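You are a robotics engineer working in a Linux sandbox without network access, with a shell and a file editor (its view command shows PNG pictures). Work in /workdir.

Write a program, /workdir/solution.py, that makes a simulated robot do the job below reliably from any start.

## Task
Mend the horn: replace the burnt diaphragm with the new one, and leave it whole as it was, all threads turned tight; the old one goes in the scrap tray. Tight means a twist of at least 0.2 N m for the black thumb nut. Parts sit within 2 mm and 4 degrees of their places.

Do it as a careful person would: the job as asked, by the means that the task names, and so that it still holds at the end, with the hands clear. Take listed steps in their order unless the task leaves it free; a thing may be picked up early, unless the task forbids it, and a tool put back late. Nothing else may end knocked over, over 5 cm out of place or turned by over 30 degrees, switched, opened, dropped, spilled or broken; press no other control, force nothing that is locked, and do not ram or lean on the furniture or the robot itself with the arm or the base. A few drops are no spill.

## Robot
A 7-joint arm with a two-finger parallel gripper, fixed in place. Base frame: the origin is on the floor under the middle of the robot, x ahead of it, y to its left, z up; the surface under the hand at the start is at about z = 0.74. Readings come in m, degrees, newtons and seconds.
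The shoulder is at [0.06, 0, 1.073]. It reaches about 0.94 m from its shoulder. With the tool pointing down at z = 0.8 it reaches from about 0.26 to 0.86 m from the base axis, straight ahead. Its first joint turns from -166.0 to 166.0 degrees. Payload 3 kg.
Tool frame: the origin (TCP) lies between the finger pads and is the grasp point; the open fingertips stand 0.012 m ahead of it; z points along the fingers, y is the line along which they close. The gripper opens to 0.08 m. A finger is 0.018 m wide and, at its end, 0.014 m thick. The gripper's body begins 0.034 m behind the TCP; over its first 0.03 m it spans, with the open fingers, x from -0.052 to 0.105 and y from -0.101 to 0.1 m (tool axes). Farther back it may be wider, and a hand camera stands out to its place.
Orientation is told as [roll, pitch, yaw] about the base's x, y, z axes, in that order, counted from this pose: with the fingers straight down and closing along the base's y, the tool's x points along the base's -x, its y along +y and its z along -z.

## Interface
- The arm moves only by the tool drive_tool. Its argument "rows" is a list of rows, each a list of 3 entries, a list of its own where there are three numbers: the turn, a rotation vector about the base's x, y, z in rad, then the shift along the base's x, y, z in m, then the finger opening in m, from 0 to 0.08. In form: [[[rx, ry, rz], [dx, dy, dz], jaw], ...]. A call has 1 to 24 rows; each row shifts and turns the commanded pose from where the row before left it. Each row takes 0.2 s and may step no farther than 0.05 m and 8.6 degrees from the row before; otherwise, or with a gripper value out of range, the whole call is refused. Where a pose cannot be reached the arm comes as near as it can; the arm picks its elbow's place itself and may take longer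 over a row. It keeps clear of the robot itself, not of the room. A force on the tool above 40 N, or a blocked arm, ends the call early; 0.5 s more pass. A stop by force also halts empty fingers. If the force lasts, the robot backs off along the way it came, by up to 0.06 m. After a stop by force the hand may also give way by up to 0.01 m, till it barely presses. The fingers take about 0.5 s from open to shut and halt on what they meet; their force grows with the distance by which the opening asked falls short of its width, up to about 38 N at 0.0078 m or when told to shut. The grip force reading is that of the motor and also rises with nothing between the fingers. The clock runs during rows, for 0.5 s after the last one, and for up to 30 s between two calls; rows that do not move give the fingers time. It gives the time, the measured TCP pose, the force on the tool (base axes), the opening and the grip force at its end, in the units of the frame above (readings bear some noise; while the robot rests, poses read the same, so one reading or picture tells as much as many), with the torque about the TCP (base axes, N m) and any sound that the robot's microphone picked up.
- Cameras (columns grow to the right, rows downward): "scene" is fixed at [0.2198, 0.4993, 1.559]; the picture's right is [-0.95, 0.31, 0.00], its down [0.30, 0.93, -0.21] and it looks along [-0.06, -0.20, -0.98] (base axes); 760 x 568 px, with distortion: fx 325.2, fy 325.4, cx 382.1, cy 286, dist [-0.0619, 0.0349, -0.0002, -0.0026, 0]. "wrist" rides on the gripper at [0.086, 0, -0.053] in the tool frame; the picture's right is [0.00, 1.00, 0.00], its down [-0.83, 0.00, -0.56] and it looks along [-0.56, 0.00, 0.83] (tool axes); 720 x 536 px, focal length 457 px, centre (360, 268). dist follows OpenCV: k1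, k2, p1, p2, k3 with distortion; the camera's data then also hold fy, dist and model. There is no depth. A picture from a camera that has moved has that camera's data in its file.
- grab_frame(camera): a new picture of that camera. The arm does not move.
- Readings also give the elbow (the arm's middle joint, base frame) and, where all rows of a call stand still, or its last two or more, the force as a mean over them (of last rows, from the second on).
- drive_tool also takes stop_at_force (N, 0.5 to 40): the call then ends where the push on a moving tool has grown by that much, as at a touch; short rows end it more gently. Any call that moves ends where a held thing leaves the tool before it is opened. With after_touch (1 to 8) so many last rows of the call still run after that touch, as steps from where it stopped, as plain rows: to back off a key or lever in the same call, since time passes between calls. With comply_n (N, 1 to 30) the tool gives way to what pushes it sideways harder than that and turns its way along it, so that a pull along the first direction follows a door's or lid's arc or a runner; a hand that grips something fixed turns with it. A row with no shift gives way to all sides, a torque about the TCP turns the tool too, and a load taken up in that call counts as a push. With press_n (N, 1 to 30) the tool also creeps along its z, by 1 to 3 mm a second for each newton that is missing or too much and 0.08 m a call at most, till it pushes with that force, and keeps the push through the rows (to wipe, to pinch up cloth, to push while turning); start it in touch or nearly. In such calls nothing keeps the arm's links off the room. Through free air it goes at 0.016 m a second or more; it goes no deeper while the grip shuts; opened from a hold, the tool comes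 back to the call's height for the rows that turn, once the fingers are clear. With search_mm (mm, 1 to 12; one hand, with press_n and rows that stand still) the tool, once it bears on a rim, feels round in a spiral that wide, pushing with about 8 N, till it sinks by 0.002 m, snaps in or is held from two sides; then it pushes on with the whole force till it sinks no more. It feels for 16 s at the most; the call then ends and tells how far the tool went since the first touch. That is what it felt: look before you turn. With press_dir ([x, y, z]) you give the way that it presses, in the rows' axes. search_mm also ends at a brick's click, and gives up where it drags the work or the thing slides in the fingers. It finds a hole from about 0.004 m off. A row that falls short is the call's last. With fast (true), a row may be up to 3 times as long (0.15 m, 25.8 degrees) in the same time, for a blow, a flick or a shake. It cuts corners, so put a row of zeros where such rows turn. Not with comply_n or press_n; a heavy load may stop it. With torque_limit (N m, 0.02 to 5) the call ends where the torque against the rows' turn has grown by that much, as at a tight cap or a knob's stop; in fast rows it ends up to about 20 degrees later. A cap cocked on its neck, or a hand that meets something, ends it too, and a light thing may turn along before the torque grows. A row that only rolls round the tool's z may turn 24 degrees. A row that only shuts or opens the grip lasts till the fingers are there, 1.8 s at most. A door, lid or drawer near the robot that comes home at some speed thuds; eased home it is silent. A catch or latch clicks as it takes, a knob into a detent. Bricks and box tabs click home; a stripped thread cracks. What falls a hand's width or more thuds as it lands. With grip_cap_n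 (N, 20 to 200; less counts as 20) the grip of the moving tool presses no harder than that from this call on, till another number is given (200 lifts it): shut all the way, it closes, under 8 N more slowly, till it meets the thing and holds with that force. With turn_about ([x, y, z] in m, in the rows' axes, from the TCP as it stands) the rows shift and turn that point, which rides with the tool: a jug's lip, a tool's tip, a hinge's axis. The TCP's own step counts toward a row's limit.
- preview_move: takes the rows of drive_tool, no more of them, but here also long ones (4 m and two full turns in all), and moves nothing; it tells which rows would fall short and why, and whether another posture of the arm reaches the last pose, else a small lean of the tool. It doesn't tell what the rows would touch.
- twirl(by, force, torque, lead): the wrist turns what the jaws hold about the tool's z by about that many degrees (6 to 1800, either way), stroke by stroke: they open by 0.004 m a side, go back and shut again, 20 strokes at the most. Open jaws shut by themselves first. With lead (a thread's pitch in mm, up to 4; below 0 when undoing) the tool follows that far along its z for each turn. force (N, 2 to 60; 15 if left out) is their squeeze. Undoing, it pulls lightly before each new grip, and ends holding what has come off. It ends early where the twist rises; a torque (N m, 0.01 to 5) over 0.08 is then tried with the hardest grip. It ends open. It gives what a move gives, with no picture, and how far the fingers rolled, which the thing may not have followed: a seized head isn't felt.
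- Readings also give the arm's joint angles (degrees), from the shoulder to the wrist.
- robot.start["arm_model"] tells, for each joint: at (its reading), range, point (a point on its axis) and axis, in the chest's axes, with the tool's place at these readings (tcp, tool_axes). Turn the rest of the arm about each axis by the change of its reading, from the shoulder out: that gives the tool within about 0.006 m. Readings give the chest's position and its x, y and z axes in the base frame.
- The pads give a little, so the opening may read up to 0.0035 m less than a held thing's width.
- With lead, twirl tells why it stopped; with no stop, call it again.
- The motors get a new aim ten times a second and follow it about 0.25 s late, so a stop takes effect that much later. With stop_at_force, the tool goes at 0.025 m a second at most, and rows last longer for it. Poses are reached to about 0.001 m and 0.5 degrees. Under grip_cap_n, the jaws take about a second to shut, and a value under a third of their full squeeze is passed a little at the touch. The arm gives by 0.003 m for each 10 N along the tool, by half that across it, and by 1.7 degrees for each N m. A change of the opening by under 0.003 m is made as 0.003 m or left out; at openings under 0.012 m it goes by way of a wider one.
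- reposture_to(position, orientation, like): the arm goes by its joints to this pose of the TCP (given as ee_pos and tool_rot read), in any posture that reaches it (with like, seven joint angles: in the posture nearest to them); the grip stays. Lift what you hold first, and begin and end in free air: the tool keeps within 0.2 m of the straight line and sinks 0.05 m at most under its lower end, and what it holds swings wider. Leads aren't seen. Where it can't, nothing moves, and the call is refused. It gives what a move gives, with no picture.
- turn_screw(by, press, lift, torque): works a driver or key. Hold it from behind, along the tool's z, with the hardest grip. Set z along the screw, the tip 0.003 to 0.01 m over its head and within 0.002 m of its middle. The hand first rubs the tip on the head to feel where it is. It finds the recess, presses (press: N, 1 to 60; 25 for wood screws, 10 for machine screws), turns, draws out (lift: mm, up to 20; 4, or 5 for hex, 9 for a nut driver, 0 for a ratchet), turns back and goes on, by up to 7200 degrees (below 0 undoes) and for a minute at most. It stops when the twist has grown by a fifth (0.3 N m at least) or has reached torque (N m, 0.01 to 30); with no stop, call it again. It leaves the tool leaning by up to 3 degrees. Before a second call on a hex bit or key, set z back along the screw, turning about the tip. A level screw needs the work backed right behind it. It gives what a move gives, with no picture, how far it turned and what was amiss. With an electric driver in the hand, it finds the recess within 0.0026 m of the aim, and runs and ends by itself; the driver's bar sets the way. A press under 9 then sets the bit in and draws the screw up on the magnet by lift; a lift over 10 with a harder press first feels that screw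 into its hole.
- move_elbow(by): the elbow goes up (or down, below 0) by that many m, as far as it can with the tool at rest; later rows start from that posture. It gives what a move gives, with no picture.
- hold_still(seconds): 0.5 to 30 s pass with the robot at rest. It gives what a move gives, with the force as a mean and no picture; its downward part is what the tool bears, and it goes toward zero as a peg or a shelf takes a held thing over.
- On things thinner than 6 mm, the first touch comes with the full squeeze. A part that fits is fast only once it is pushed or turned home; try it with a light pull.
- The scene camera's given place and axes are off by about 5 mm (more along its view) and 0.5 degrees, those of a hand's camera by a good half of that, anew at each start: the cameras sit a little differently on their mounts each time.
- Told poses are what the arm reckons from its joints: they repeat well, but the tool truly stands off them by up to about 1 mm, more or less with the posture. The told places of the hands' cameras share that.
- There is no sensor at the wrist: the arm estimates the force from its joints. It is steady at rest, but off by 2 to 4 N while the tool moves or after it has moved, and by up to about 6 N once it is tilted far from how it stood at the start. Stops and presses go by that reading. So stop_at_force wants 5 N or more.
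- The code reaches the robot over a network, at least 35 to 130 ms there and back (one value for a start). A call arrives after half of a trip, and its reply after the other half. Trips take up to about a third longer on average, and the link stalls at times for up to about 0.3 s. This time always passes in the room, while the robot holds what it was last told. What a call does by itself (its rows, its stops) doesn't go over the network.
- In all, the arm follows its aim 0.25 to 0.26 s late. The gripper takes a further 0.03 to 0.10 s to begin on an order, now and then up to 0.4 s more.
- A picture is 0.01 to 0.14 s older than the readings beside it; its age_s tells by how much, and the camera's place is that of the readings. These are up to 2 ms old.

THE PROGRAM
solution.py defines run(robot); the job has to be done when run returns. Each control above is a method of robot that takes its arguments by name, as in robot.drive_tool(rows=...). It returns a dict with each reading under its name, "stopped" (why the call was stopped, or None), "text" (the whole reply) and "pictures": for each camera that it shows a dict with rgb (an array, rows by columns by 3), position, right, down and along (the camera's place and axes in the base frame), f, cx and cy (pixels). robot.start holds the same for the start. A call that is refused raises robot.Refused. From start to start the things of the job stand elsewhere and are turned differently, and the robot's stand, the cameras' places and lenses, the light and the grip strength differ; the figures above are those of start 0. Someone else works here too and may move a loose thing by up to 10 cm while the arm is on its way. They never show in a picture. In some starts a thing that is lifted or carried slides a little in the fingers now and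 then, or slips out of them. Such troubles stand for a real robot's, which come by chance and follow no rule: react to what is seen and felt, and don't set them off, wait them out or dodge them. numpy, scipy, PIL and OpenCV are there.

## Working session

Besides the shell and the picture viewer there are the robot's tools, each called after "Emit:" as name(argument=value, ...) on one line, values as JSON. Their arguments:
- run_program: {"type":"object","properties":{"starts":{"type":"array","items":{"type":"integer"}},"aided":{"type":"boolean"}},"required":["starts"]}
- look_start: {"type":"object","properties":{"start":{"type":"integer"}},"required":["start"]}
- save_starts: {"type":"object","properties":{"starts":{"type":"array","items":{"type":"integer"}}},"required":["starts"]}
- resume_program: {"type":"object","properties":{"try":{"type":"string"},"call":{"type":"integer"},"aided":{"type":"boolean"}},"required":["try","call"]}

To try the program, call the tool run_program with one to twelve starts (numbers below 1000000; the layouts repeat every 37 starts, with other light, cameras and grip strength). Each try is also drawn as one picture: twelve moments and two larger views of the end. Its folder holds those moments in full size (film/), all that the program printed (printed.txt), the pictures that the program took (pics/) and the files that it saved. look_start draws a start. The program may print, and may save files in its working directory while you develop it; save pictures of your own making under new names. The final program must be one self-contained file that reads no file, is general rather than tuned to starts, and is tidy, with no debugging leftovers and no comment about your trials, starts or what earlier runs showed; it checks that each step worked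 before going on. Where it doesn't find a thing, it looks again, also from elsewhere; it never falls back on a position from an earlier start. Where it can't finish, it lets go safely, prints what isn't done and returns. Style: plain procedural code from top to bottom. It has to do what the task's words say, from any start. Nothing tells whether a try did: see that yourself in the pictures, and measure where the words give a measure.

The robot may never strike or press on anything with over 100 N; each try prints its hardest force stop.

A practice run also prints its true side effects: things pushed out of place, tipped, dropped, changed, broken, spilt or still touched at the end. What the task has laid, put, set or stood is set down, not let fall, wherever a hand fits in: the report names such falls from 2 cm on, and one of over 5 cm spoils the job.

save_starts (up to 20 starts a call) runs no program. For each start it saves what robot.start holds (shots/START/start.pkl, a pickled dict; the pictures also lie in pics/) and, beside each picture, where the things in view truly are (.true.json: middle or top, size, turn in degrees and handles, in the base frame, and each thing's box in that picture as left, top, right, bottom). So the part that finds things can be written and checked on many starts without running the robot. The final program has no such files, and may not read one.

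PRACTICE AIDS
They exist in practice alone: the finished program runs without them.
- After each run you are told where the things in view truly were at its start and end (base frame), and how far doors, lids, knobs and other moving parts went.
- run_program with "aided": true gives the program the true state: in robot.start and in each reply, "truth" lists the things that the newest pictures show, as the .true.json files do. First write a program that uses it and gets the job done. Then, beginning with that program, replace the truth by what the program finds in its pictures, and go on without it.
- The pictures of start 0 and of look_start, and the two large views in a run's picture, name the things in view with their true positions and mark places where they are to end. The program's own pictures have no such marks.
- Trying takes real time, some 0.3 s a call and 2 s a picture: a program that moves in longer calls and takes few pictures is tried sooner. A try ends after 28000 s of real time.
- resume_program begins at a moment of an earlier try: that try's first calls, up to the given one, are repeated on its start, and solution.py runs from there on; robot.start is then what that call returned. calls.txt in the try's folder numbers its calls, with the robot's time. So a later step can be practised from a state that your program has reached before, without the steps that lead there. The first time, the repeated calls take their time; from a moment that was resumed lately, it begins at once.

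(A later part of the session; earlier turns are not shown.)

```bash
cd /workdir; cat src/3_vision.py
```

```text
# ---------------------------------------------------------------- seeing

def make_view(picture):
    """A camera model with the picture's colours and edges."""
    left, _, right = np.linalg.svd(np.array([picture[k] for k in ("right", "down", "along")]).T)
    log = np.log(picture["rgb"].astype(np.float32) + 12)
    smooth = cv2.GaussianBlur(log, (0, 0), 1.0)
    return SimpleNamespace(
        eye=np.array(picture["position"], float), axes=left @ right, dist=picture.get("dist"),
        focal=np.array([picture["f"], picture.get("fy", picture["f"])]),
        centre=np.array([picture["cx"], picture["cy"]]) - 0.5, log=log,
        dx=cv2.Sobel(smooth, -1, 1, 0, scale=1 / 8), dy=cv2.Sobel(smooth, -1, 0, 1, scale=1 / 8),
        clear=np.ones(log.shape[:2], np.uint8))


def corrected(view, error):
    """The view with its camera shifted and turned by six small numbers, in its own axes."""
    return SimpleNamespace(**{**vars(view), "eye": view.eye + view.axes @ error[:3],
                              "axes": view.axes @ turn(error[3:])})


def project(view, points):
    """The pixels at which the view shows these points."""
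    q = (points - view.eye) @ view.axes
    flat = q[..., :2] / np.maximum(q[..., 2:], 1e-3)
    if view.dist is not None:
        k1, k2, p1, p2, k3 = view.dist
        x, y = np.moveaxis(np.clip(flat, -1.6, 1.6), -1, 0)
        r2 = x * x + y * y
        gain = 1 + r2 * (k1 + r2 * (k2 + r2 * k3))
        flat = np.stack([x * gain + 2 * p1 * x * y + p2 * (r2 + 2 * x * x),
                         y * gain + p1 * (r2 + 2 * y * y) + 2 * p2 * x * y], -1)
    return np.clip(flat * view.focal + view.centre, -5000, 5000)


def sample(image, pixels):
    """The image's values at a list or a grid of pixels; zero outside of it."""
    if pixels.ndim == 2:
        return sample(image, pixels[None])[0]
    return cv2.remap(image, pixels.astype(np.float32), None, cv2.INTER_LINEAR)


def hidden_by(view, solids):
    """The view with what lies behind these convex sets of points masked out."""
    clear = view.clear.copy()
    for points in solids:
        cv2.fillConvexPoly(clear, cv2.convexHull(project(view, points).astype(np.int32)), 0)
    return SimpleNamespace(**{**vars(view), "clear": clear})


def rim(radius, z, count=32):
    a = np.linspace(0, 2 * np.pi, count, endpoint=False)
    return np.stack([radius * np.cos(a), radius * np.sin(a), np.full(count, z)], 1)


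def wrist_view():
    """A new picture from the hand, placed by the tool's pose, with the fingers masked out."""
    picture = S.robot.grab_frame(camera="wrist")["pictures"]["wrist"]
    view = corrected(make_view({**picture, "position": S.pos + S.axes @ CAMERA}), S.camera)
    half = S.width / 2
    pad = [(half - 0.001, 0.014), (half + 0.016, 0.014), (half + 0.018, -0.011), (half - 0.001, -0.011)]
    link = [(half + 0.002, -0.008), (half + 0.018, -0.004), (half + 0.04, -0.034), (half + 0.012, -0.034)]
    fingers = [np.array([(x, side * y, z) for x in (-0.011, 0.011) for y, z in piece])
               for side in (-1, 1) for piece in (pad, link)]
    return hidden_by(view, [S.pos + points @ S.axes.T for points in fingers])


def past_held(view):
    """The view with the part in the hand masked out."""
    if S.held is None:
        return view
    pos, rot = S.pos + S.axes @ S.held_pos, S.axes @ S.held_rot
    radius, bottom, top = S.held.shape[0][2:5]
    points = np.vstack([rim(radius + 0.002, bottom - 0.002), rim(radius + 0.002, top + 0.002)])
    return hidden_by(view, [pos + points @ rot.T])


def outline(shape, eye):
    """The points on a shape's edges that show from eye, with their tangents."""
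    points, tangents = [], []
    for x, y, radius, bottom, top, edges in shape:
        for z in [z for edge, z in (("b", bottom), ("t", top)) if edge in edges]:
            ring = rim(radius, z, max(24, int(radius / 0.0003)))
            points.append(ring + [x, y, 0])
            tangents.append(np.cross(UP, ring) / radius)
        away = np.hypot(eye[0] - x, eye[1] - y)
        if "s" in edges and away > 1.2 * radius:
            levels = np.arange(bottom + 0.0015, top - 0.001, 0.0015)
            for side in (-1, 1):
                angle = azimuth(eye - [x, y, 0]) + side * np.arccos(radius / away)
                points.append([x, y, 0] + radius * heading(angle) + levels[:, None] * UP)
                tangents.append(np.tile(UP, (len(levels), 1)))
    points, tangents = np.vstack(points), np.vstack(tangents)
    ray = eye - points
    shows = np.ones(len(points), bool)
    for x, y, radius, bottom, top, _ in shape:
        if top > bottom:
            ends = (np.array([[bottom + 2e-4], [top - 2e-4]]) - points[:, 2]) / (ray[:, 2] + 1e-9)
            first, last = np.clip(np.sort(ends, axis=0), 0, 1)
            off = points[:, :2] - [x, y]
            t = np.clip(-(off * ray[:, :2]).sum(1) / (ray[:, :2] ** 2).sum(1), first, last)
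            miss = np.linalg.norm(off + t[:, None] * ray[:, :2], axis=1)
            shows &= (last <= first) | (miss > radius - 2e-4)
    return points[shows], tangents[shows]


def drawn(view, shape, pos, rot):
    """The points of a shape's outline that are in view, with their pixels and the outline's normals there."""
    points, tangents = outline(shape, (view.eye - pos) @ rot)
    pixels = project(view, pos + points @ rot.T)
    step = project(view, pos + (points + 1e-4 * tangents) @ rot.T) - pixels
    normals = step[:, ::-1] * [1, -1] / (np.linalg.norm(step, axis=1)[:, None] + 1e-9)
    seen = sample(view.clear, pixels) > 0
    return points[seen], pixels[seen], normals[seen]


def nearest_edges(view, pixels, normals, reach):
    """For each pixel, the best edge within reach along its normal, and how clear that edge is."""
    steps = np.arange(-reach - 1, reach + 1.01, 0.5)
    line = pixels[:, None] + steps[:, None] * normals[:, None]
    dx, dy = sample(view.dx, line), sample(view.dy, line)
    nx, ny = normals[:, None, :1], normals[:, None, 1:]
    across, along = ((dx * nx + dy * ny) ** 2).mean(2), ((dy * nx - dx * ny) ** 2).mean(2)
    clarity = np.maximum(across - along, 0) / (across + along + 0.02 ** 2)
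    power = np.sqrt(across)
    peak = (power[:, 2:-2] >= power[:, 1:-3]) & (power[:, 2:-2] >= power[:, 3:-1])
    merit = peak * (clarity * power ** 0.3 * np.exp(-0.5 * (steps / reach) ** 2))[:, 2:-2]
    i, j = np.arange(len(pixels)), merit.argmax(1) + 2
    before, top, after = power[i, j - 2], power[i, j], power[i, j + 2]
    fine = np.clip(0.5 * (after - before) / np.maximum(2 * top - before - after, 1e-6), -0.5, 0.5)
    return pixels + (steps[j] + fine)[:, None] * normals, clarity[i, j] * (merit.max(1) > 0)


def fit(views, shape, pos, rot, give, camera_give=0.0, pivot=0.0, reach=10):
    """Fit a shape's outline to pictures, starting from a pose.

    give tells how far the pose may be off: three shifts and three turns, in the shape's axes,
    about the point pivot over its underside. The score is the share of the outline that was seen.
    """
    give = np.concatenate([give, np.broadcast_to(camera_give, 6)])
    free = np.flatnonzero(give)

    def placed(x):
        new_rot = rot @ turn(x[3:6])
        return pos + rot @ (x[:3] + pivot * UP) - pivot * new_rot[:, 2], new_rot

    def misses(x, matches):
        p, r = placed(x)
        return np.concatenate([((project(corrected(view, x[6:]), p + points @ r.T) - edges) * normals).sum(1)
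                               for view, points, normals, edges, _ in matches])

    x = np.zeros(12)
    for span in (reach, 0.6 * reach, 0.4 * reach, 3, 2, 2):
        span = max(2, round(span))
        p, r = placed(x)
        matches = []
        for view in views:
            moved = corrected(view, x[6:])
            points, pixels, normals = drawn(moved, shape, p, r)
            if len(points) >= 20:
                matches.append((view, points, normals, *nearest_edges(moved, pixels, normals, span)))
        if not matches:
            return SimpleNamespace(pos=pos, rot=rot, camera=np.zeros(6), score=0.0, count=0)
        clarity = np.concatenate([match[4] for match in matches])
        miss = misses(x, matches)
        slopes = np.stack([misses(x + 1e-3 * give * (np.arange(12) == i), matches) - miss for i in free], 1) / 1e-3
        change = np.zeros(len(free))
        for _ in range(6):
            weight = 0.3 * clarity / (1 + ((miss + slopes @ change) / (0.3 * span)) ** 2)
            change = np.linalg.solve(slopes.T @ (weight[:, None] * slopes) + np.eye(len(free)),
                                     -slopes.T @ (weight * miss) - x[free] / give[free])
        x[free] += change * give[free]
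    p, r = placed(x)
    score = np.mean(clarity * (np.abs(misses(x, matches)) < 1.5))
    return SimpleNamespace(pos=p, rot=r, camera=x[6:], score=float(score), count=len(clarity))


def level_grid(centre, span, cell):
    """A square of points round centre, at its height; rows run along y, columns along x."""
    steps = np.arange(-round(span / cell), round(span / cell) + 1) * cell
    x, y = np.meshgrid(steps, steps)
    return centre + np.stack([x, y, 0 * x], -1)


def from_above(view, grid):
    """The picture's log colours at the grid's points, and where it shows them."""
    pixels = project(view, grid)
    return sample(view.log, pixels), sample(view.clear, pixels) > 0


def circle_votes(view, grid, cell, radius):
    """How well a level circle round each of the grid's points lies on edges."""
    colours, seen = from_above(view, grid)
    colours = cv2.GaussianBlur(colours, (0, 0), 0.7)
    seen = ndimage.binary_erosion(seen, iterations=3)
    dx, dy = cv2.Sobel(colours, -1, 1, 0, scale=1 / 8), cv2.Sobel(colours, -1, 0, 1, scale=1 / 8)
    weight = seen / ((dx * dx + dy * dy).mean(2) + 0.025 ** 2)
    x, y, _ = np.moveaxis(level_grid(np.zeros(3), radius + 3 * cell, cell), -1, 0)
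    ring = np.exp(-0.5 * ((np.hypot(x, y) - radius) / (0.7 * cell)) ** 2)
    ring, angle = ring / ring.sum(), 2 * np.arctan2(y, x)
    return (cv2.filter2D((dx * dx - dy * dy).mean(2) * weight, -1, ring * np.cos(angle))
            + cv2.filter2D((2 * dx * dy).mean(2) * weight, -1, ring * np.sin(angle)))


def peaks(votes, gap, count):
    """The indices of the highest local maxima, best first."""
    found = np.argwhere((votes == ndimage.maximum_filter(votes, 2 * gap + 1)) & (votes > 0))
    return sorted(map(tuple, found), key=lambda index: -votes[index])[:count]


def likely_poses(views, shape, centre, span, cell, count):
    """Upright poses within span of centre where the shape's top rims lie on edges, best first."""
    grid = level_grid(centre, span + shape[0][2] + 4 * cell, cell)
    rims = [(x, y, radius, top) for x, y, radius, _, top, edges in shape if "t" in edges and radius > 2 * cell]
    votes = {(radius, z): sum(circle_votes(view, grid + z * UP, cell, radius) for view in views)
             for radius, z in {r[2:] for r in rims}}
    yaws = np.arange(0, 120 if any(r[0] for r in rims) else 1, 4) * DEG
    best, best_yaw = np.zeros(grid.shape[:2]), np.zeros(grid.shape[:2])
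    for yaw in yaws:
        total = 0
        for x, y, radius, z in rims:
            shift = np.round(turn(yaw * UP) @ [x, y, 0] / cell).astype(int)
            total = total + np.roll(votes[radius, z], (-shift[1], -shift[0]), (0, 1)) * radius ** 0.3
        best_yaw[total > best] = yaw
        best = np.maximum(best, total)
    best[apart(grid, centre) > span] = 0
    return [(grid[i], turn(best_yaw[i] * UP)) for i in peaks(best, round(0.012 / cell), count)]


def best_fits(views, shape, poses, shifts, give, pivot):
    """Try each pose at each shift, and fit the shape from the few that lie best on edges."""
    grains, starts = [], []
    for view in views:
        xx, yy, xy = (view.dx ** 2).mean(2), (view.dy ** 2).mean(2), (view.dx * view.dy).mean(2)
        grains.append(cv2.GaussianBlur(np.dstack([xx - yy, 2 * xy]) / (xx + yy + 0.02 ** 2)[..., None], (0, 0), 1.2))
    for pos, rot in poses:
        votes = np.zeros(len(shifts))
        for view, grain in zip(views, grains):
            _, pixels, normals = drawn(view, shape, pos, rot)
            if len(pixels) >= 20:
                moves = project(view, pos + shifts) - project(view, pos)
                x, y = normals[::3].T
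                along = sample(grain, pixels[::3] + moves[:, None]) * np.stack([x * x - y * y, 2 * x * y], 1)
                votes += along.sum(2).mean(1)
        starts.append((votes.max(), pos + shifts[votes.argmax()], rot))
    starts.sort(key=lambda start: -start[0])
    return [fit(views, shape, pos, rot, give, pivot=pivot, reach=4) for _, pos, rot in starts[:4 * len(views)]]


def raised(shape, offset):
    return [(x + offset[0], y + offset[1], radius, bottom + offset[2], top + offset[2], edges)
            for x, y, radius, bottom, top, edges in shape]
```

```bash
cd /workdir; cat src/4_scene.py
```

```text
# ---------------------------------------------------------------- the horn, the bench and the tray

def horn_shape():
    """The horn with what is mounted on it."""
    if S.cover.mounted:
        shape, stud_foot = BODY + raised([COVER[0][:5] + ("t",), COVER[1]], S.cover.seat), COVER_TOP
    else:
        middle = raised(RING, S.new.seat) if S.old.mounted or S.new.mounted else BOSS
        shape, stud_foot = BODY + PLATE_RIM + middle, PLATE
    for nut, (x, y) in zip(S.nuts, STUDS):
        stud = [(x, y, 0.003, stud_foot, STUD_TOP - 0.001, "ts"), (x, y, 0.002, STUD_TOP, STUD_TOP, "t")]
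        hole = [(x, y, 0.0037, COVER_TOP, COVER_TOP, "t")] * S.cover.mounted
        shape = shape + (raised(NUT, nut.seat) if nut.mounted else stud + hole)
    return shape


def seat_of(part):
    return S.horn_pos + S.horn_rot @ part.seat


def like_turn(rot, near):
    """Of the three like turns of a thing with three studs or holes, the one nearest to near."""
    return rot @ turn(120 * DEG * np.round(wrap(azimuth(near[:, 0]) - azimuth(rot[:, 0])) / (120 * DEG)) * UP)


def search_horn(views, centre, span, cell, give):
    shape = horn_shape()
    fits = [fit(views, shape, pos, rot, give, pivot=COVER_TOP, reach=reach)
            for pos, rot in likely_poses(views, shape, centre, span, cell, 3) for reach in (10, 20)]
    return max([f for f in fits if f.score > 0.45 and f.count > 200], key=lambda f: f.score, default=None)


def horn_turn(view, pos, rot):
    """The horn's turn as its studs and nuts show it: rot, unless another fits clearly better."""
    shape = [c if c[0] or c[1] else c[:5] + ("",) for c in horn_shape()]
    give = [0.0005, 0.0005, 0, 0, 0, 1 * DEG]
    poses = [(pos, rot @ turn(angle * UP)) for angle in np.arange(-60, 60, 1.5) * DEG]
    other = max(best_fits([view], shape, poses, np.zeros((1, 3)), give, 0), key=lambda f: f.score)
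    least = max(fit([view], shape, pos, rot, give, reach=4).score + 0.12, 0.38)
    note("  horn turn", other.score, least, other.count, azimuth((rot.T @ other.rot)[:, 0]) / DEG)
    return other.rot if other.count > 40 and other.score > least else rot


def see_horn(view):
    """Update the horn's pose from a close picture; if it has been moved, find it again."""
    give = [0.002, 0.002, 0.001, 0.2 * DEG, 0.2 * DEG, 2 * DEG]
    found = fit([past_held(view)], horn_shape(), S.horn_pos, S.horn_rot, give, pivot=COVER_TOP)
    note("  horn", found.score, found.count, (found.pos + COVER_TOP * found.rot[:, 2] - COVER_TOP * UP - S.horn_pos) * 1e3)
    moved = found.score < 0.45
    for side in (0, 50, -40):
        if found is not None and found.score >= 0.45:
            break
        view = look_at(S.horn_pos + 0.06 * UP, 0.36, bearing(S.horn_pos) + side * DEG)
        found = search_horn([past_held(view)], S.horn_pos, 0.15, 0.0015, give)
    if found is None:
        raise Misfit("the horn is not to be seen")
    rot = found.rot if S.held is S.cover else horn_turn(past_held(view), found.pos, found.rot)
    before, S.horn_rot = S.horn_rot, like_turn(turn(azimuth(rot[:, 0]) * UP), S.horn_rot)
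    S.horn_pos = at_height(found.pos + COVER_TOP * found.rot[:, 2], S.bench)
    if moved or before[:, 0] @ S.horn_rot[:, 0] < np.cos(6 * DEG):
        raise Misfit("the horn had to be looked for again")


def overview(angle, out=0.52):
    """A picture of the bench from high up, at this bearing and this far out."""
    travel(at_height(SHOULDER + out * heading(angle), S.bench + 0.39), angle, pitched(angle, 8 * DEG))
    return wrist_view()


def find_horn():
    """Look with the hand where the fixed camera suggests the horn, else all round."""
    scene = make_view(S.robot.start["pictures"]["scene"])
    guesses = likely_poses([scene], horn_shape(), at_height(SHOULDER, S.bench), 0.9, 0.003, 2)
    angles = [bearing(pos) for pos, _ in guesses] + [a * DEG for a in (50, 85, 15, -20, -55, -90)]
    for angle in angles:
        found = search_horn([overview(angle)], at_height(SHOULDER + 0.65 * heading(angle), S.bench),
                            0.35, 0.002, [0.005, 0.005, 0.01, 0, 0, 5 * DEG])
        if found is not None:
            S.horn_pos, S.horn_rot = at_height(found.pos, S.bench), found.rot
            return
    raise Trouble("the horn was not found")


def calibrate():
    """Look at the horn from four sides and touch its peg: that gives its pose, the bench's height
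    and how the hand's camera sits on its mount. Returns the pictures."""
    views, terms, places = [], [], []
    for side in (180, 100, 20, -60):
        view = look_at(S.horn_pos + 0.125 * UP, 0.17, bearing(S.horn_pos) + side * DEG)
        found = search_horn([view], S.horn_pos, 0.03, 0.0015, [0.01, 0.01, 0.01, 0, 0, 5 * DEG])
        note("  calibration view", found and found.score, found and found.pos)
        if found is not None:
            views.append(view)
            terms.append(np.hstack([np.eye(3)[:, :2], -view.axes]))
            places.append(found.pos)
            rot = found.rot
    if len(views) < 3:
        raise Trouble("the horn is not where it was seen")
    guess = np.linalg.lstsq(np.vstack(terms), np.concatenate(np.array(places) - S.bench * UP), rcond=None)[0]
    peg = at_height(guess, S.bench + PEG_TOP + FINGERTIP)
    travel(peg + 0.025 * UP, bearing(peg), jaw=0.0)
    if not feel_to(peg - 0.02 * UP) or abs(S.pos[2] - peg[2]) > 0.015:
        raise Trouble("the cover's peg was not felt")
    higher = S.pos[2] - peg[2]
    S.bench += higher
    move(S.pos + 0.03 * UP)
    rough = np.concatenate([guess[2:] + higher * views[0].axes[2], np.zeros(3)])
    views = [corrected(view, rough) for view in views]
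    found = fit(views, horn_shape(), at_height(guess, S.bench), rot, [0.003, 0.003, 0, 0, 0, 2 * DEG],
                [0.003] * 3 + [0.4 * DEG] * 3)
    note("calibrated", found.score, found.pos, (rough + found.camera) * 1e3)
    if found.score < 0.55:
        raise Trouble("the pictures of the horn do not agree")
    S.horn_pos, S.horn_rot, S.camera = found.pos, found.rot, S.camera + rough + found.camera
    return [corrected(view, found.camera) for view in views]


def past_horn(view):
    """The view with the horn and the part in the hand masked out."""
    flare = np.vstack([rim(0.092, 0), rim(0.06, 0.05)])
    body = np.vstack([rim(0.064, 0.02), rim(0.064, PEG_TOP)])
    return hidden_by(past_held(view), [S.horn_pos + flare, S.horn_pos + body])


def map_bench(views):
    """Mark where the bench is bare, and where leaflets or the speaker beyond the tray stand up from it."""
    cell = 0.004
    grid = level_grid(S.horn_pos, 0.52, cell)
    ring = np.abs(apart(grid, S.horn_pos) - 0.13) < 0.035
    layers = []
    for view in views:
        colours, seen = from_above(past_horn(view), grid)
        red, green, blue = np.moveaxis(cv2.GaussianBlur(colours, (0, 0), 0.8), -1, 0)
        layers.append((np.stack([green, red - blue, green - (red + blue) / 2], -1),
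                       ndimage.binary_erosion(seen, iterations=2)))
    usual = np.median(np.vstack([tones[seen & ring] for tones, seen in layers]), axis=0)
    bare, paper, wood = np.zeros((3, *ring.shape), bool)
    for tones, seen in layers:
        light, warm, tint = np.moveaxis(tones - usual, -1, 0)
        plain = (np.abs(warm) < 0.055) & (np.abs(tint) < 0.04) & (np.hypot(*np.gradient(light)) < 0.06)
        labels, _ = ndimage.label(ndimage.binary_opening(seen & plain))
        bare |= np.isin(labels, labels[(ring | bare) & (labels > 0)])
        paper |= ndimage.binary_opening(seen & (light > 0.2) & (warm > 0.05) & (warm < 0.19))
        wood |= ndimage.binary_opening(seen & (light > 0.15) & (warm >= 0.19) & (tint > -0.04), iterations=2)
    S.grid, S.cell, S.bare = grid, cell, bare
    beside = ndimage.binary_dilation(bare, iterations=7) & ~ndimage.binary_dilation(bare)
    speaker = wood & (apart(grid, S.tray_pos) < apart(grid, S.horn_pos))
    S.tall = np.vstack([walls(grid[paper & ~wood & beside][::3], 0.16, 0.03),
                        walls(grid[speaker & beside][::2], 0.095, 0.03)])


def see_tray(view):
    """Update the tray's pose if the picture shows all of it."""
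    grid = level_grid(at_height(S.horn_pos, S.bench), 0.5, 0.002)
    footprint = np.ones(grid.shape[:2], bool)
    for z in (0.0, TRAY_RIM):
        colours, seen = from_above(past_held(view), grid + z * UP)
        blue = ndimage.binary_opening(seen & (colours[..., 2] - colours[..., 0] > 0.45), iterations=2)
        labels, count = ndimage.label(blue)
        if count == 0:
            return False
        cells = np.argwhere(labels == np.bincount(labels[blue]).argmax())[:, ::-1]
        footprint &= cv2.fillConvexPoly(np.zeros(blue.shape, np.uint8), cv2.convexHull(cells.astype(np.int32)), 1) > 0
    if footprint.sum() < 100:
        return False
    centre, sides, angle = cv2.minAreaRect(grid[footprint][:, :2].astype(np.float32))
    note("  tray", np.array(centre), np.array(sides), angle)
    if np.abs(np.sort(sides)[::-1] - TRAY_SIZE).max() > 0.012:
        return False
    S.tray_pos, S.tray_yaw = at_height(centre, S.bench), (angle + 90 * (sides[1] > sides[0])) * DEG
    return True


def find_tray():
    """Look for the tray where it was, then all round; returns the picture that shows it."""
    yaws = [] if S.tray_pos is None else [bearing(S.tray_pos) + side * DEG for side in (0, 50, -50)]
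    for view in chain((look_at(S.tray_pos + 0.08 * heading(yaw), 0.46, yaw) for yaw in yaws),
                      (overview(bearing(S.horn_pos) + side * DEG) for side in (22, 0, 44, -22, -44))):
        if see_tray(view):
            return view
    raise Trouble("the scrap tray was not found")


def in_tray(point, margin=0.0):
    return S.tray_pos is not None and bool(np.all(
        np.abs(((point - S.tray_pos) @ turn(S.tray_yaw * UP))[:2]) < np.array(TRAY_SIZE) / 2 - margin))


# ---------------------------------------------------------------- room for the hand

def loose_parts(but):
    return [p for p in S.parts if p is not but and p is not S.held and not p.mounted and p.pos is not None]


def walls(points, height, step):
    return np.vstack([points + z * UP for z in np.arange(height, 0, -step)])


def obstacles(part):
    """Points on the known things round about, but for this part."""
    horn = [(0, 0, 0.088, 0, 0.008), (0, 0, 0.07, 0, 0.02), (0, 0, 0.058, 0, PLATE)]
    horn += [(x, y, 0.003, PLATE, STUD_TOP) for x, y in STUDS]
    horn += [c[:5] for p in S.parts if p.mounted and p is not part for c in raised(p.shape, p.seat)]
    solids = [(S.horn_pos, S.horn_rot, c) for c in horn]
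    solids += [(p.pos, p.rot, c[:5]) for p in loose_parts(part) for c in p.shape]
    points = [pos + walls(rim(radius, bottom, int(radius / 0.0015) + 6) + [x, y, 0], top - bottom, 0.01) @ rot.T
              for pos, rot, (x, y, radius, bottom, top) in solids if top > bottom]
    if S.tray_pos is not None:
        edge = rim(1, 0, 80)
        edge = edge / np.abs(edge).max(1, keepdims=True) * [TRAY_SIZE[0] / 2 - 0.003, TRAY_SIZE[1] / 2 - 0.003, 0]
        points.append(S.tray_pos + walls(edge, TRAY_RIM, 0.01) @ turn(S.tray_yaw * UP).T)
    return np.vstack(points)


def hand_boxes(opening):
    """The hand as boxes (low corner, high corner) in the tool frame; the fingers come last."""
    half = opening / 2
    return np.array([[(-0.052, -0.101, -0.13), (0.052, 0.101, -0.034)],
                     [(0.0, -0.05, -0.11), (0.106, 0.05, -0.034)],
                     [(-0.09, -0.05, -0.28), (0.05, 0.05, -0.11)],
                     [(-0.011, half + 0.005, -0.034), (0.011, half + 0.03, -0.012)],
                     [(-0.011, -half - 0.03, -0.034), (0.011, -half - 0.005, -0.012)],
                     [(-0.009, half, -0.034), (0.009, half + 0.014, FINGERTIP)],
                     [(-0.009, -half - 0.014, -0.034), (0.009, -half, FINGERTIP)]])


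def gaps(points, boxes):
    """Each box's distance from the nearest of the points; below zero if one is inside."""
    if len(points) == 0:
        return np.ones(len(boxes))
    out = np.maximum(boxes[:, None, 0] - points, points - boxes[:, None, 1])
    return (np.linalg.norm(np.maximum(out, 0), axis=2) + np.minimum(out.max(2), 0)).min(1)


def plan_hand(part, opening, options, sweep=None):
    """The best way for the hand among options (cost, floor, TCP, yaw, pitch), or None if none fits.

    Lack of room adds to the cost, and so does being like a way that has failed. With sweep, the
    hand needs room to move by that much as well.
    """
    boxes, known, best = hand_boxes(opening), obstacles(part), None
    if sweep is not None:
        known = np.vstack([known - share * sweep for share in (0, 0.33, 0.67, 1)])
    for cost, floor, pos, yaw, pitch in sorted(options, key=lambda option: option[0]):
        if best is not None and cost > best.cost:
            break
        axes = tool_axes(yaw, pitched(yaw, pitch))
        if (pos + HAND_CORNERS @ axes.T)[:, 2].min() < floor[2] + 0.004:
            continue
        arm, plain_roll = arm_at(pos, axes), bearing(pos) - yaw
        if (arm.spare < 0.004 or arm.bend < 3 * DEG < abs(pitch)
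                or not -195 * DEG < plain_roll + wrap(arm.roll - plain_roll) < 100 * DEG):
            continue
        rooms = []
        for points in (known, S.tall):
            points = points[(apart(points, pos) < 0.4) & (points[:, 2] > floor[2] + 0.003)]
            to_wrist = np.linalg.norm(points[:, None] - arm.points, axis=2).min(initial=1)
            rooms.append(np.append(gaps((points - pos) @ axes, boxes), to_wrist - WRIST_RADIUS))
        cost += (np.maximum(1 - np.array(rooms) / 0.025, 0) ** 2).sum(1) @ [1.0, 0.7]
        cost += 3 * sum(apart(way.pos, pos) < 0.03 and abs(way.yaw - yaw) < 25 * DEG
                        and abs(way.pitch - pitch) < 15 * DEG for way in S.failed)
        if rooms[0].min() > 0.001 and (best is None or cost < best.cost):
            best = SimpleNamespace(cost=cost, floor=floor, pos=pos, yaw=yaw, pitch=pitch)
    return best


def free_spots(part):
    """Bare places for a part, away from the bench's edges and other things, each with a cost; the best first."""
    bare = S.bare.copy()
    for other in S.parts:
        for place in (other.spot, other.pos if other in loose_parts(part) else None):
            if other is not part and place is not None:
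                far = apart(place, SHOULDER) > 0.78
                bare &= apart(S.grid, place) > (0.17 if far else other.radius)
    room = ndimage.distance_transform_edt(bare) * S.cell - part.radius
    to_horn, to_robot = apart(S.grid, S.horn_pos), apart(S.grid, SHOULDER)
    merit = 3 * np.minimum(room, 0.05) + 2 * np.minimum(to_horn, 0.19) - 0.25 * to_horn
    merit[(room < 0.012 - 0.4 * part.radius) | (to_horn < 0.1 + part.radius)] = 0
    merit[(to_robot < 0.36) | (to_robot > 0.76)] = 0
    merit[room < 0.012] *= 0.1
    for place in S.spoilt:
        merit[apart(S.grid, place) < 2 * part.radius + 0.012] *= 0.01
    for point in S.tall[::30]:
        merit[apart(S.grid, point) < 0.12] *= 0.9
    spots = []
    for index in peaks(merit, 3, 12):
        point = at_height(S.grid[index], S.bench)
        straight = plan_hand(part, part.opening,
                             [(0, point, point + part.grip * UP, yaw, 0.0) for yaw in bearing(point) + SIDES[::2]])
        if straight is not None:
            spots.append((2 * straight.cost - 10 * merit[index], point))
    if not spots:
        raise Trouble(f"there is no free place for the {part.name}")
    return sorted(spots, key=lambda spot: spot[0])
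```

```bash
cd /workdir; sed -n 1,330p src/5_parts.py
```

```text
# ---------------------------------------------------------------- finding loose parts

def full_shape(part):
    return part.shape + HOLES if part is S.cover else part.shape


def support_under(point):
    """The point of the horn's top, the tray's floor or the bench that lies under or over this one."""
    if apart(point, S.horn_pos) < 0.056:
        return at_height(point, S.bench + (COVER_TOP if S.cover.mounted else PLATE))
    return at_height(point, S.bench + TRAY_FLOOR * in_tray(point))


def past_others(view, part):
    """The view with the parts that are like this one masked out."""
    poses = [(seat_of(other), S.horn_rot) if other.mounted else (other.pos, other.rot) for other in S.parts
             if other is not part and other.shape == part.shape and not other.lost]
    radius, bottom, top = part.shape[0][2:5]
    points = np.vstack([rim(radius + 0.001, bottom), rim(radius + 0.001, top)])
    return hidden_by(view, [pos + points @ rot.T for pos, rot in poses])


def looks_like(part, view, found):
    """Whether the colours are the part's: a diaphragm's ring is red, a nut darker than its ground."""
    def colours(points):
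        pixels = project(view, points)
        return sample(view.log, pixels)[sample(view.clear, pixels) > 0]

    radius, bottom, top = part.shape[0][2:5]
    inside = colours(found.pos + np.vstack([rim(0.82 * radius, bottom), rim(0.82 * radius, top)]) @ found.rot.T)
    around = colours(found.pos + rim(2.2 * radius, 0))
    if min(len(inside), len(around)) < 6:
        return False
    red = np.percentile(inside[:, 0] - inside[:, 1], 60) > 0.2
    if part in S.nuts:
        return not red and np.percentile(inside[:, 1], 25) < np.percentile(around[:, 1], 75) - 0.1
    return red == (part is not S.cover)


def see_upright(part, view):
    """Update a standing part's pose if the picture shows it close to where it was."""
    shape, view = full_shape(part), past_others(view, part)
    give = [0.003, 0.003, 0.0005, 0, 0, 3 * DEG * (part is S.cover)]
    starts = [(part.pos, part.rot)] + likely_poses([view], shape, part.pos, 0.02, 0.001, 3)
    found = max((fit([view], shape, pos, rot, give, reach=6) for pos, rot in starts), key=lambda f: f.score)
    note("  see", part.name, found.score, found.count, found.pos, looks_like(part, view, found))
    if found.score < 0.45 or found.count < 50 or not looks_like(part, view, found):
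        return False
    part.pos, part.rot = found.pos, like_turn(found.rot, part.rot)
    return True


def all_turns(part, step):
    """Turns, about this far apart, in which the part may have come to lie."""
    tilts = np.arange(0, 31 * DEG if part is S.cover else 181 * DEG, step)
    return [turn(pitched(yaw, tilt)) for tilt in tilts
            for yaw in np.linspace(0, 2 * np.pi, int(2 * np.pi * np.sin(tilt) / step) + 1, endpoint=False)]


def leaning(foot):
    """The cover's turn if it stands on its edge at foot and leans against the horn."""
    return turn(pitched(azimuth(foot - S.horn_pos), 65 * DEG))


def find_lying(part, views, foot, turns, least, lifts=(0,)):
    """The part's best fit near foot, or lifted so far over it, in one of these turns; None if it is poor."""
    views = [past_others(view, part) for view in views]
    shifts = np.vstack([level_grid(lift * UP, 0.015, 0.0015).reshape(-1, 3) for lift in lifts])
    fits = best_fits(views, part.shape, [(resting(part, foot, rot), rot) for rot in turns], shifts,
                     [0.002, 0.002, 0.002, 5 * DEG, 5 * DEG, 0], part.waist)
    for found in fits:
        gap = found.pos[2] + extent(part, found.rot)[0] - foot[2]
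        found.score -= 40 * max(-gap - 0.0015, 0) + 15 * np.clip(gap - 0.001, 0, 0.006)
    fits = [f for f in fits if f.count > 50 * len(views) and any(looks_like(part, view, f) for view in views)]
    found = max(fits, key=lambda f: f.score, default=None)
    note("  lying", part.name, len(views), foot, found and found.score, found and found.pos, found and found.rot[:, 2])
    return found if found is not None and found.score > least else None


def see_part(part, view):
    """Update a loose part's pose from a close picture; tells whether it is still there."""
    if upright(part):
        return see_upright(part, view)
    found = find_lying(part, [view], foot_of(part), [part.rot], 0.45)
    if found is not None:
        part.pos, part.rot = found.pos, found.rot
    return found is not None


def sightings(part, view, centre, span):
    """Places within span of centre where the picture shows something like the part, each with a merit.

    What stands out where the bench was bare has the greater merit.
    """
    cell, view, guesses, seen_at = 0.002, past_others(view, part), [], []
    for middle, reach in ((at_height(centre, S.bench), span), (support_under(S.horn_pos), 0.05)):
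        grid = level_grid(middle, reach, cell)
        colours, seen = from_above(view, grid + 0.01 * UP)
        tone = colours[..., 0] * (part not in S.nuts) - colours[..., 1]
        near, wide = (ndimage.gaussian_filter(tone * seen, k * part.radius / cell)
                      / (ndimage.gaussian_filter(1.0 * seen, k * part.radius / cell) + 1e-6) for k in (0.5, 1.2))
        blobs = np.where(seen & (near - wide > 0.08), near - wide, 0)
        places = [grid[index] for index in peaks(blobs, 6, 8)]
        places += [pos for pos, _ in likely_poses([view], part.shape, middle, reach, cell, 4)]
        guesses += [(foot, all_turns(part, 30 * DEG)) for foot in map(support_under, places)
                    if abs(foot[2] - middle[2]) < 0.01]
    if part is S.cover:
        guesses += [(foot, [leaning(foot)]) for foot in S.horn_pos + rim(0.105, 0, 36)]
    for foot, turns in guesses:
        if apart(foot, SHOULDER) > 0.28 and apart(foot, S.horn_pos) < 0.5:
            found = find_lying(part, [view], foot, turns, 0.35)
            if found is not None:
                place = support_under(found.pos + part.waist * found.rot[:, 2])
                bare = np.count_nonzero(S.bare[apart(S.grid, place) < 0.015]) * S.cell ** 2 / (np.pi * 0.015 ** 2)
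                seen_at.append((found.score + 0.4 * (bare > 0.9), place))
    return seen_at


def inspect(part, foot):
    """Look at a place from three sides; if the part lies there, note how."""
    views = [look_at(foot + 0.01 * UP, 0.3, bearing(foot) + side * DEG) for side in (-70, 10, 90)]
    lifts = np.arange(0, 0.013 if foot[2] < S.bench + 0.05 else 0.034, 0.003)
    turns = all_turns(part, 15 * DEG) + [leaning(foot)] * (part is S.cover)
    found = find_lying(part, views, foot, turns, 0.56, lifts)
    if found is None:
        return False
    part.pos, part.lost = found.pos, False
    if found.rot[2, 2] < np.cos(5 * DEG):
        part.rot = found.rot
    else:
        part.rot = turn(azimuth(part.rot[:, 0]) * UP)
        if abs(found.pos[2] - foot[2]) < 0.003:
            part.pos[2] = foot[2]
    return True


def search_views(part):
    """Pictures with the middle and span of what they show: round where the part was, then all over the bench."""
    if part.pos is not None:
        place = at_height(part.pos, S.bench)
        for side in (0, 80):
            yield look_at(place, 0.4, bearing(place) + side * DEG, 10 * DEG), place, 0.25
    for out in (0.52, 0.38):
        for side in (0, 22, -22, 44, -44):
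            angle = bearing(S.horn_pos) + side * DEG
            yield overview(angle, out), SHOULDER + (out + 0.15) * heading(angle), 0.35


def search_part(part, views=None):
    """Find a part that is lost, and how it lies; doubtful sightings are looked into last."""
    doubtful, checked = [], []

    def found_at(seen_at, most):
        most += len(checked)
        for _, place in sorted(seen_at, key=lambda sighting: -sighting[0]):
            if len(checked) < most and all(apart(place, other) > 0.012 for other in checked):
                checked.append(place)
                if inspect(part, place):
                    return True
        return False

    for view, centre, span in views or search_views(part):
        seen_at = sightings(part, view, centre, span)
        if found_at([sighting for sighting in seen_at if sighting[0] > 0.78], 3):
            return
        doubtful += seen_at
    if not found_at(doubtful, 12):
        raise Trouble(f"the {part.name} was not found")


def see_held(view):
    """Update the pose of the part in the hand, which may have slid down; tells whether it was seen."""
    part = S.held
    pos, rot = S.pos + S.axes @ S.held_pos, S.axes @ S.held_rot
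    turns = [1.5 * DEG, 1.5 * DEG, 2 * DEG * (part is S.cover)]
    found = fit([view], full_shape(part), pos, rot, [0.0015] * 3 + turns, pivot=part.waist)
    if found.score < 0.5:
        fits = [fit([view], full_shape(part), pos - slide * UP, rot, [0.0007, 0.0007, 0.002] + turns, pivot=part.waist)
                for slide in (0.003, 0.006, 0.009)]
        found = max([found] + fits, key=lambda f: f.score - 15 * abs(pos[2] - f.pos[2]))
    note("  held", part.name, found.score, found.count, (S.axes.T @ (found.pos - S.pos)) * 1e3, S.axes.T @ found.rot[:, 2] / DEG, azimuth((rot.T @ found.rot)[:, 0]) / DEG)
    if found.score > 0.35:
        S.held_pos, S.held_rot = S.axes.T @ (found.pos - S.pos), S.axes.T @ found.rot
    return found.score > 0.35


def check_fit(view):
    """Before a part is put on the horn: see that it sits well in the fingers, and where the horn is."""
    part = S.held
    deepest = part.grip + (0.009 if part is S.cover else 0.0045)
    if not see_held(view) or S.held_pos[2] > deepest or -S.held_rot[2, 2] < np.cos(5 * DEG):
        raise Misfit(f"the {part.name} has shifted in the fingers")
    see_horn(view)


# ---------------------------------------------------------------- picking and placing

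def hold(part, pos, rot):
    """Note that the shut fingers hold the part, which has this pose."""
    S.held, S.held_pos, S.held_rot = part, S.axes.T @ (pos - S.pos), S.axes.T @ rot
    S.held_pos[1] -= (S.held_pos + part.waist * S.held_rot[:, 2])[1]


def let_go():
    """Open a little, note where the part stays, and rise."""
    part, S.held = S.held, None
    part.pos, part.rot = S.pos + S.axes @ S.held_pos, S.axes @ S.held_rot
    if part.rot[2, 2] > np.cos(10 * DEG):
        part.rot = turn(azimuth(part.rot[:, 0]) * UP)
    else:
        part.lost = True
    set_jaw(part.width + 0.01)
    move(S.pos + 0.05 * UP)


def close_on(part, pos, yaw, lean, over):
    """Come down with open fingers from this far over a part, and shut them."""
    line_up(pos + over * UP, yaw, lean)
    lower_to(pos)
    line_up(pos, yaw, lean)
    drive([row(jaw=part.width + 0.003), row(jaw=0.0), row(jaw=0.0)])
    if abs(S.width - part.width + 0.001) > 0.003:
        set_jaw(part.opening)
        raise Trouble(f"the fingers missed the {part.name}")


def grip_point(part, yaw, pitch):
    """Where the TCP goes to take a part by its waist; a pitched hand takes it a little short."""
    foot = foot_of(part)
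    height = max(foot[2] + part.grip - FINGERTIP + finger_depth(pitch), part.pos[2] + part.waist * part.rot[2, 2])
    return at_height(foot, height) + 0.1 * part.width * np.clip(pitch / (10 * DEG), -1, 1) * heading(yaw)


def ways_to_grip(part):
    """Options for the hand; the nearer it lies along the part's axis, the cheaper."""
    foot, axis = foot_of(part), part.rot[:, 2]
    sides = SIDES
    if abs(axis[2]) < np.cos(8 * DEG):
        side = wrap(azimuth(axis) - bearing(foot) - 45 * DEG, 180 * DEG) + 45 * DEG
        sides = [s for s in side + np.array([0, -180, 180]) * DEG if -95 * DEG < s < 185 * DEG]
    for side in sides:
        yaw = bearing(foot) + side
        for pitch in PITCHES:
            off = abs(wrap(pitch - np.arctan2(axis @ heading(yaw), axis[2])))
            cost = 1.15 * off + 0.3 * (off > 1.5 * DEG) + 0.03 * abs(side - 10 * DEG)
            yield cost, foot, grip_point(part, yaw, pitch), yaw, pitch


def ways_to_draw(part):
    """Options for the shut fingers to press on the near side of a part's top."""
    foot = foot_of(part)
    for inside in (0.007, 0.004, 0.002):
        touch = at_height(foot, part.pos[2] + part.shape[0][4]) - (part.radius - inside) * heading(bearing(foot))
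        for yaw in bearing(foot) + np.arange(-90, 201, 10) * DEG:
            for pitch in PITCHES[np.abs(PITCHES) > 10 * DEG]:
                corner = tool_axes(yaw, pitched(yaw, pitch)) @ [-0.009 * np.sign(pitch), 0, FINGERTIP]
                yield abs(pitch) - 100 * inside, foot, touch - corner, yaw, pitch


def draw_out(part):
    """With the fingertips, draw a part that cannot be gripped to where it can."""
    start, choices = part.pos, []
    for side in np.array([0, 40, -40, 80, -80]) * DEG:
        shift = -0.055 * heading(bearing(start) + side)
        part.pos = start + shift
        grip = plan_hand(part, part.opening, ways_to_grip(part))
        if grip is not None and apart(part.pos, S.horn_pos) > 0.09 + part.radius:
            choices.append((grip.cost + abs(side), shift))
    part.pos = start
    for _, shift in sorted(choices, key=lambda choice: choice[0]):
        way = plan_hand(part, 0.0, ways_to_draw(part), shift)
        if way is not None:
            break
    else:
        part.lost = True
        raise Trouble(f"the hand cannot get at the {part.name}")
    note(" draw", part.name, part.pos, shift, (way.yaw - bearing(part.pos)) / DEG, way.pitch / DEG, way.cost)
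    S.failed.append(way)
    lean = pitched(way.yaw, way.pitch)
    travel(way.pos + 0.04 * UP, way.yaw, lean, 0.06)
    part.lost = not see_part(part, wrist_view())
    if not part.lost and apart(part.pos, start) < 0.006:
        pos = way.pos + part.pos - start
        set_jaw(0.0)
        line_up(pos + 0.012 * UP, way.yaw, lean)
        if not feel_to(pos - 0.004 * UP, 5) or S.pos[2] > pos[2] + 0.004:
            raise Trouble(f"the fingertips did not come down on the {part.name}")
        note("  touch", (S.pos - pos) * 1e3)
        drive([row(shift=-0.0045 * UP), row()])
        drive([row(shift=shift / 11)] * 11, stop_at_force=20)
        part.pos, part.lost = part.pos + at_height(S.pos - pos, 0), True
        move(S.pos + 0.03 * UP)
    S.failed.pop()


def pick_up(part):
    """Look at a part from close by, grip it and lift it free."""
    for _ in range(6):
        if part.lost:
            search_part(part)
        if part.mounted:
            part.pos, part.rot = seat_of(part), S.horn_rot
        way = plan_hand(part, part.opening, ways_to_grip(part))
        if way is None:
            draw_out(part)
            continue
        note(" pick", part.name, part.pos, part.rot[:, 2], (way.yaw - bearing(part.pos)) / DEG, way.pitch / DEG, way.cost)
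        S.failed.append(way)
        lean = pitched(way.yaw, way.pitch)
        travel(way.pos + 0.05 * UP, way.yaw, lean, part.opening)
        raise_elbow()
        view = wrist_view()
        S.failed.pop()
        if part.mounted:
            see_horn(view)
            part.pos, part.rot = seat_of(part), S.horn_rot
        part.lost = not (see_part(part, view) or part.mounted)
        if not part.lost and apart(foot_of(part), way.floor) < 0.008:
            break
    else:
        raise Trouble(f"the {part.name} does not stay where it was seen")
    S.failed.append(way)
    pos = grip_point(part, way.yaw, way.pitch)
    close_on(part, pos, way.yaw, lean, part.pos[2] + extent(part, part.rot)[1] + 0.019 - pos[2])
    S.failed.pop()
    hold(part, part.pos, part.rot)
    if feel_to(pos + (0.036 if part.mounted else 0.012) * UP, 15):
        move(pos)
        let_go()
        raise Trouble(f"the {part.name} does not come free")
```

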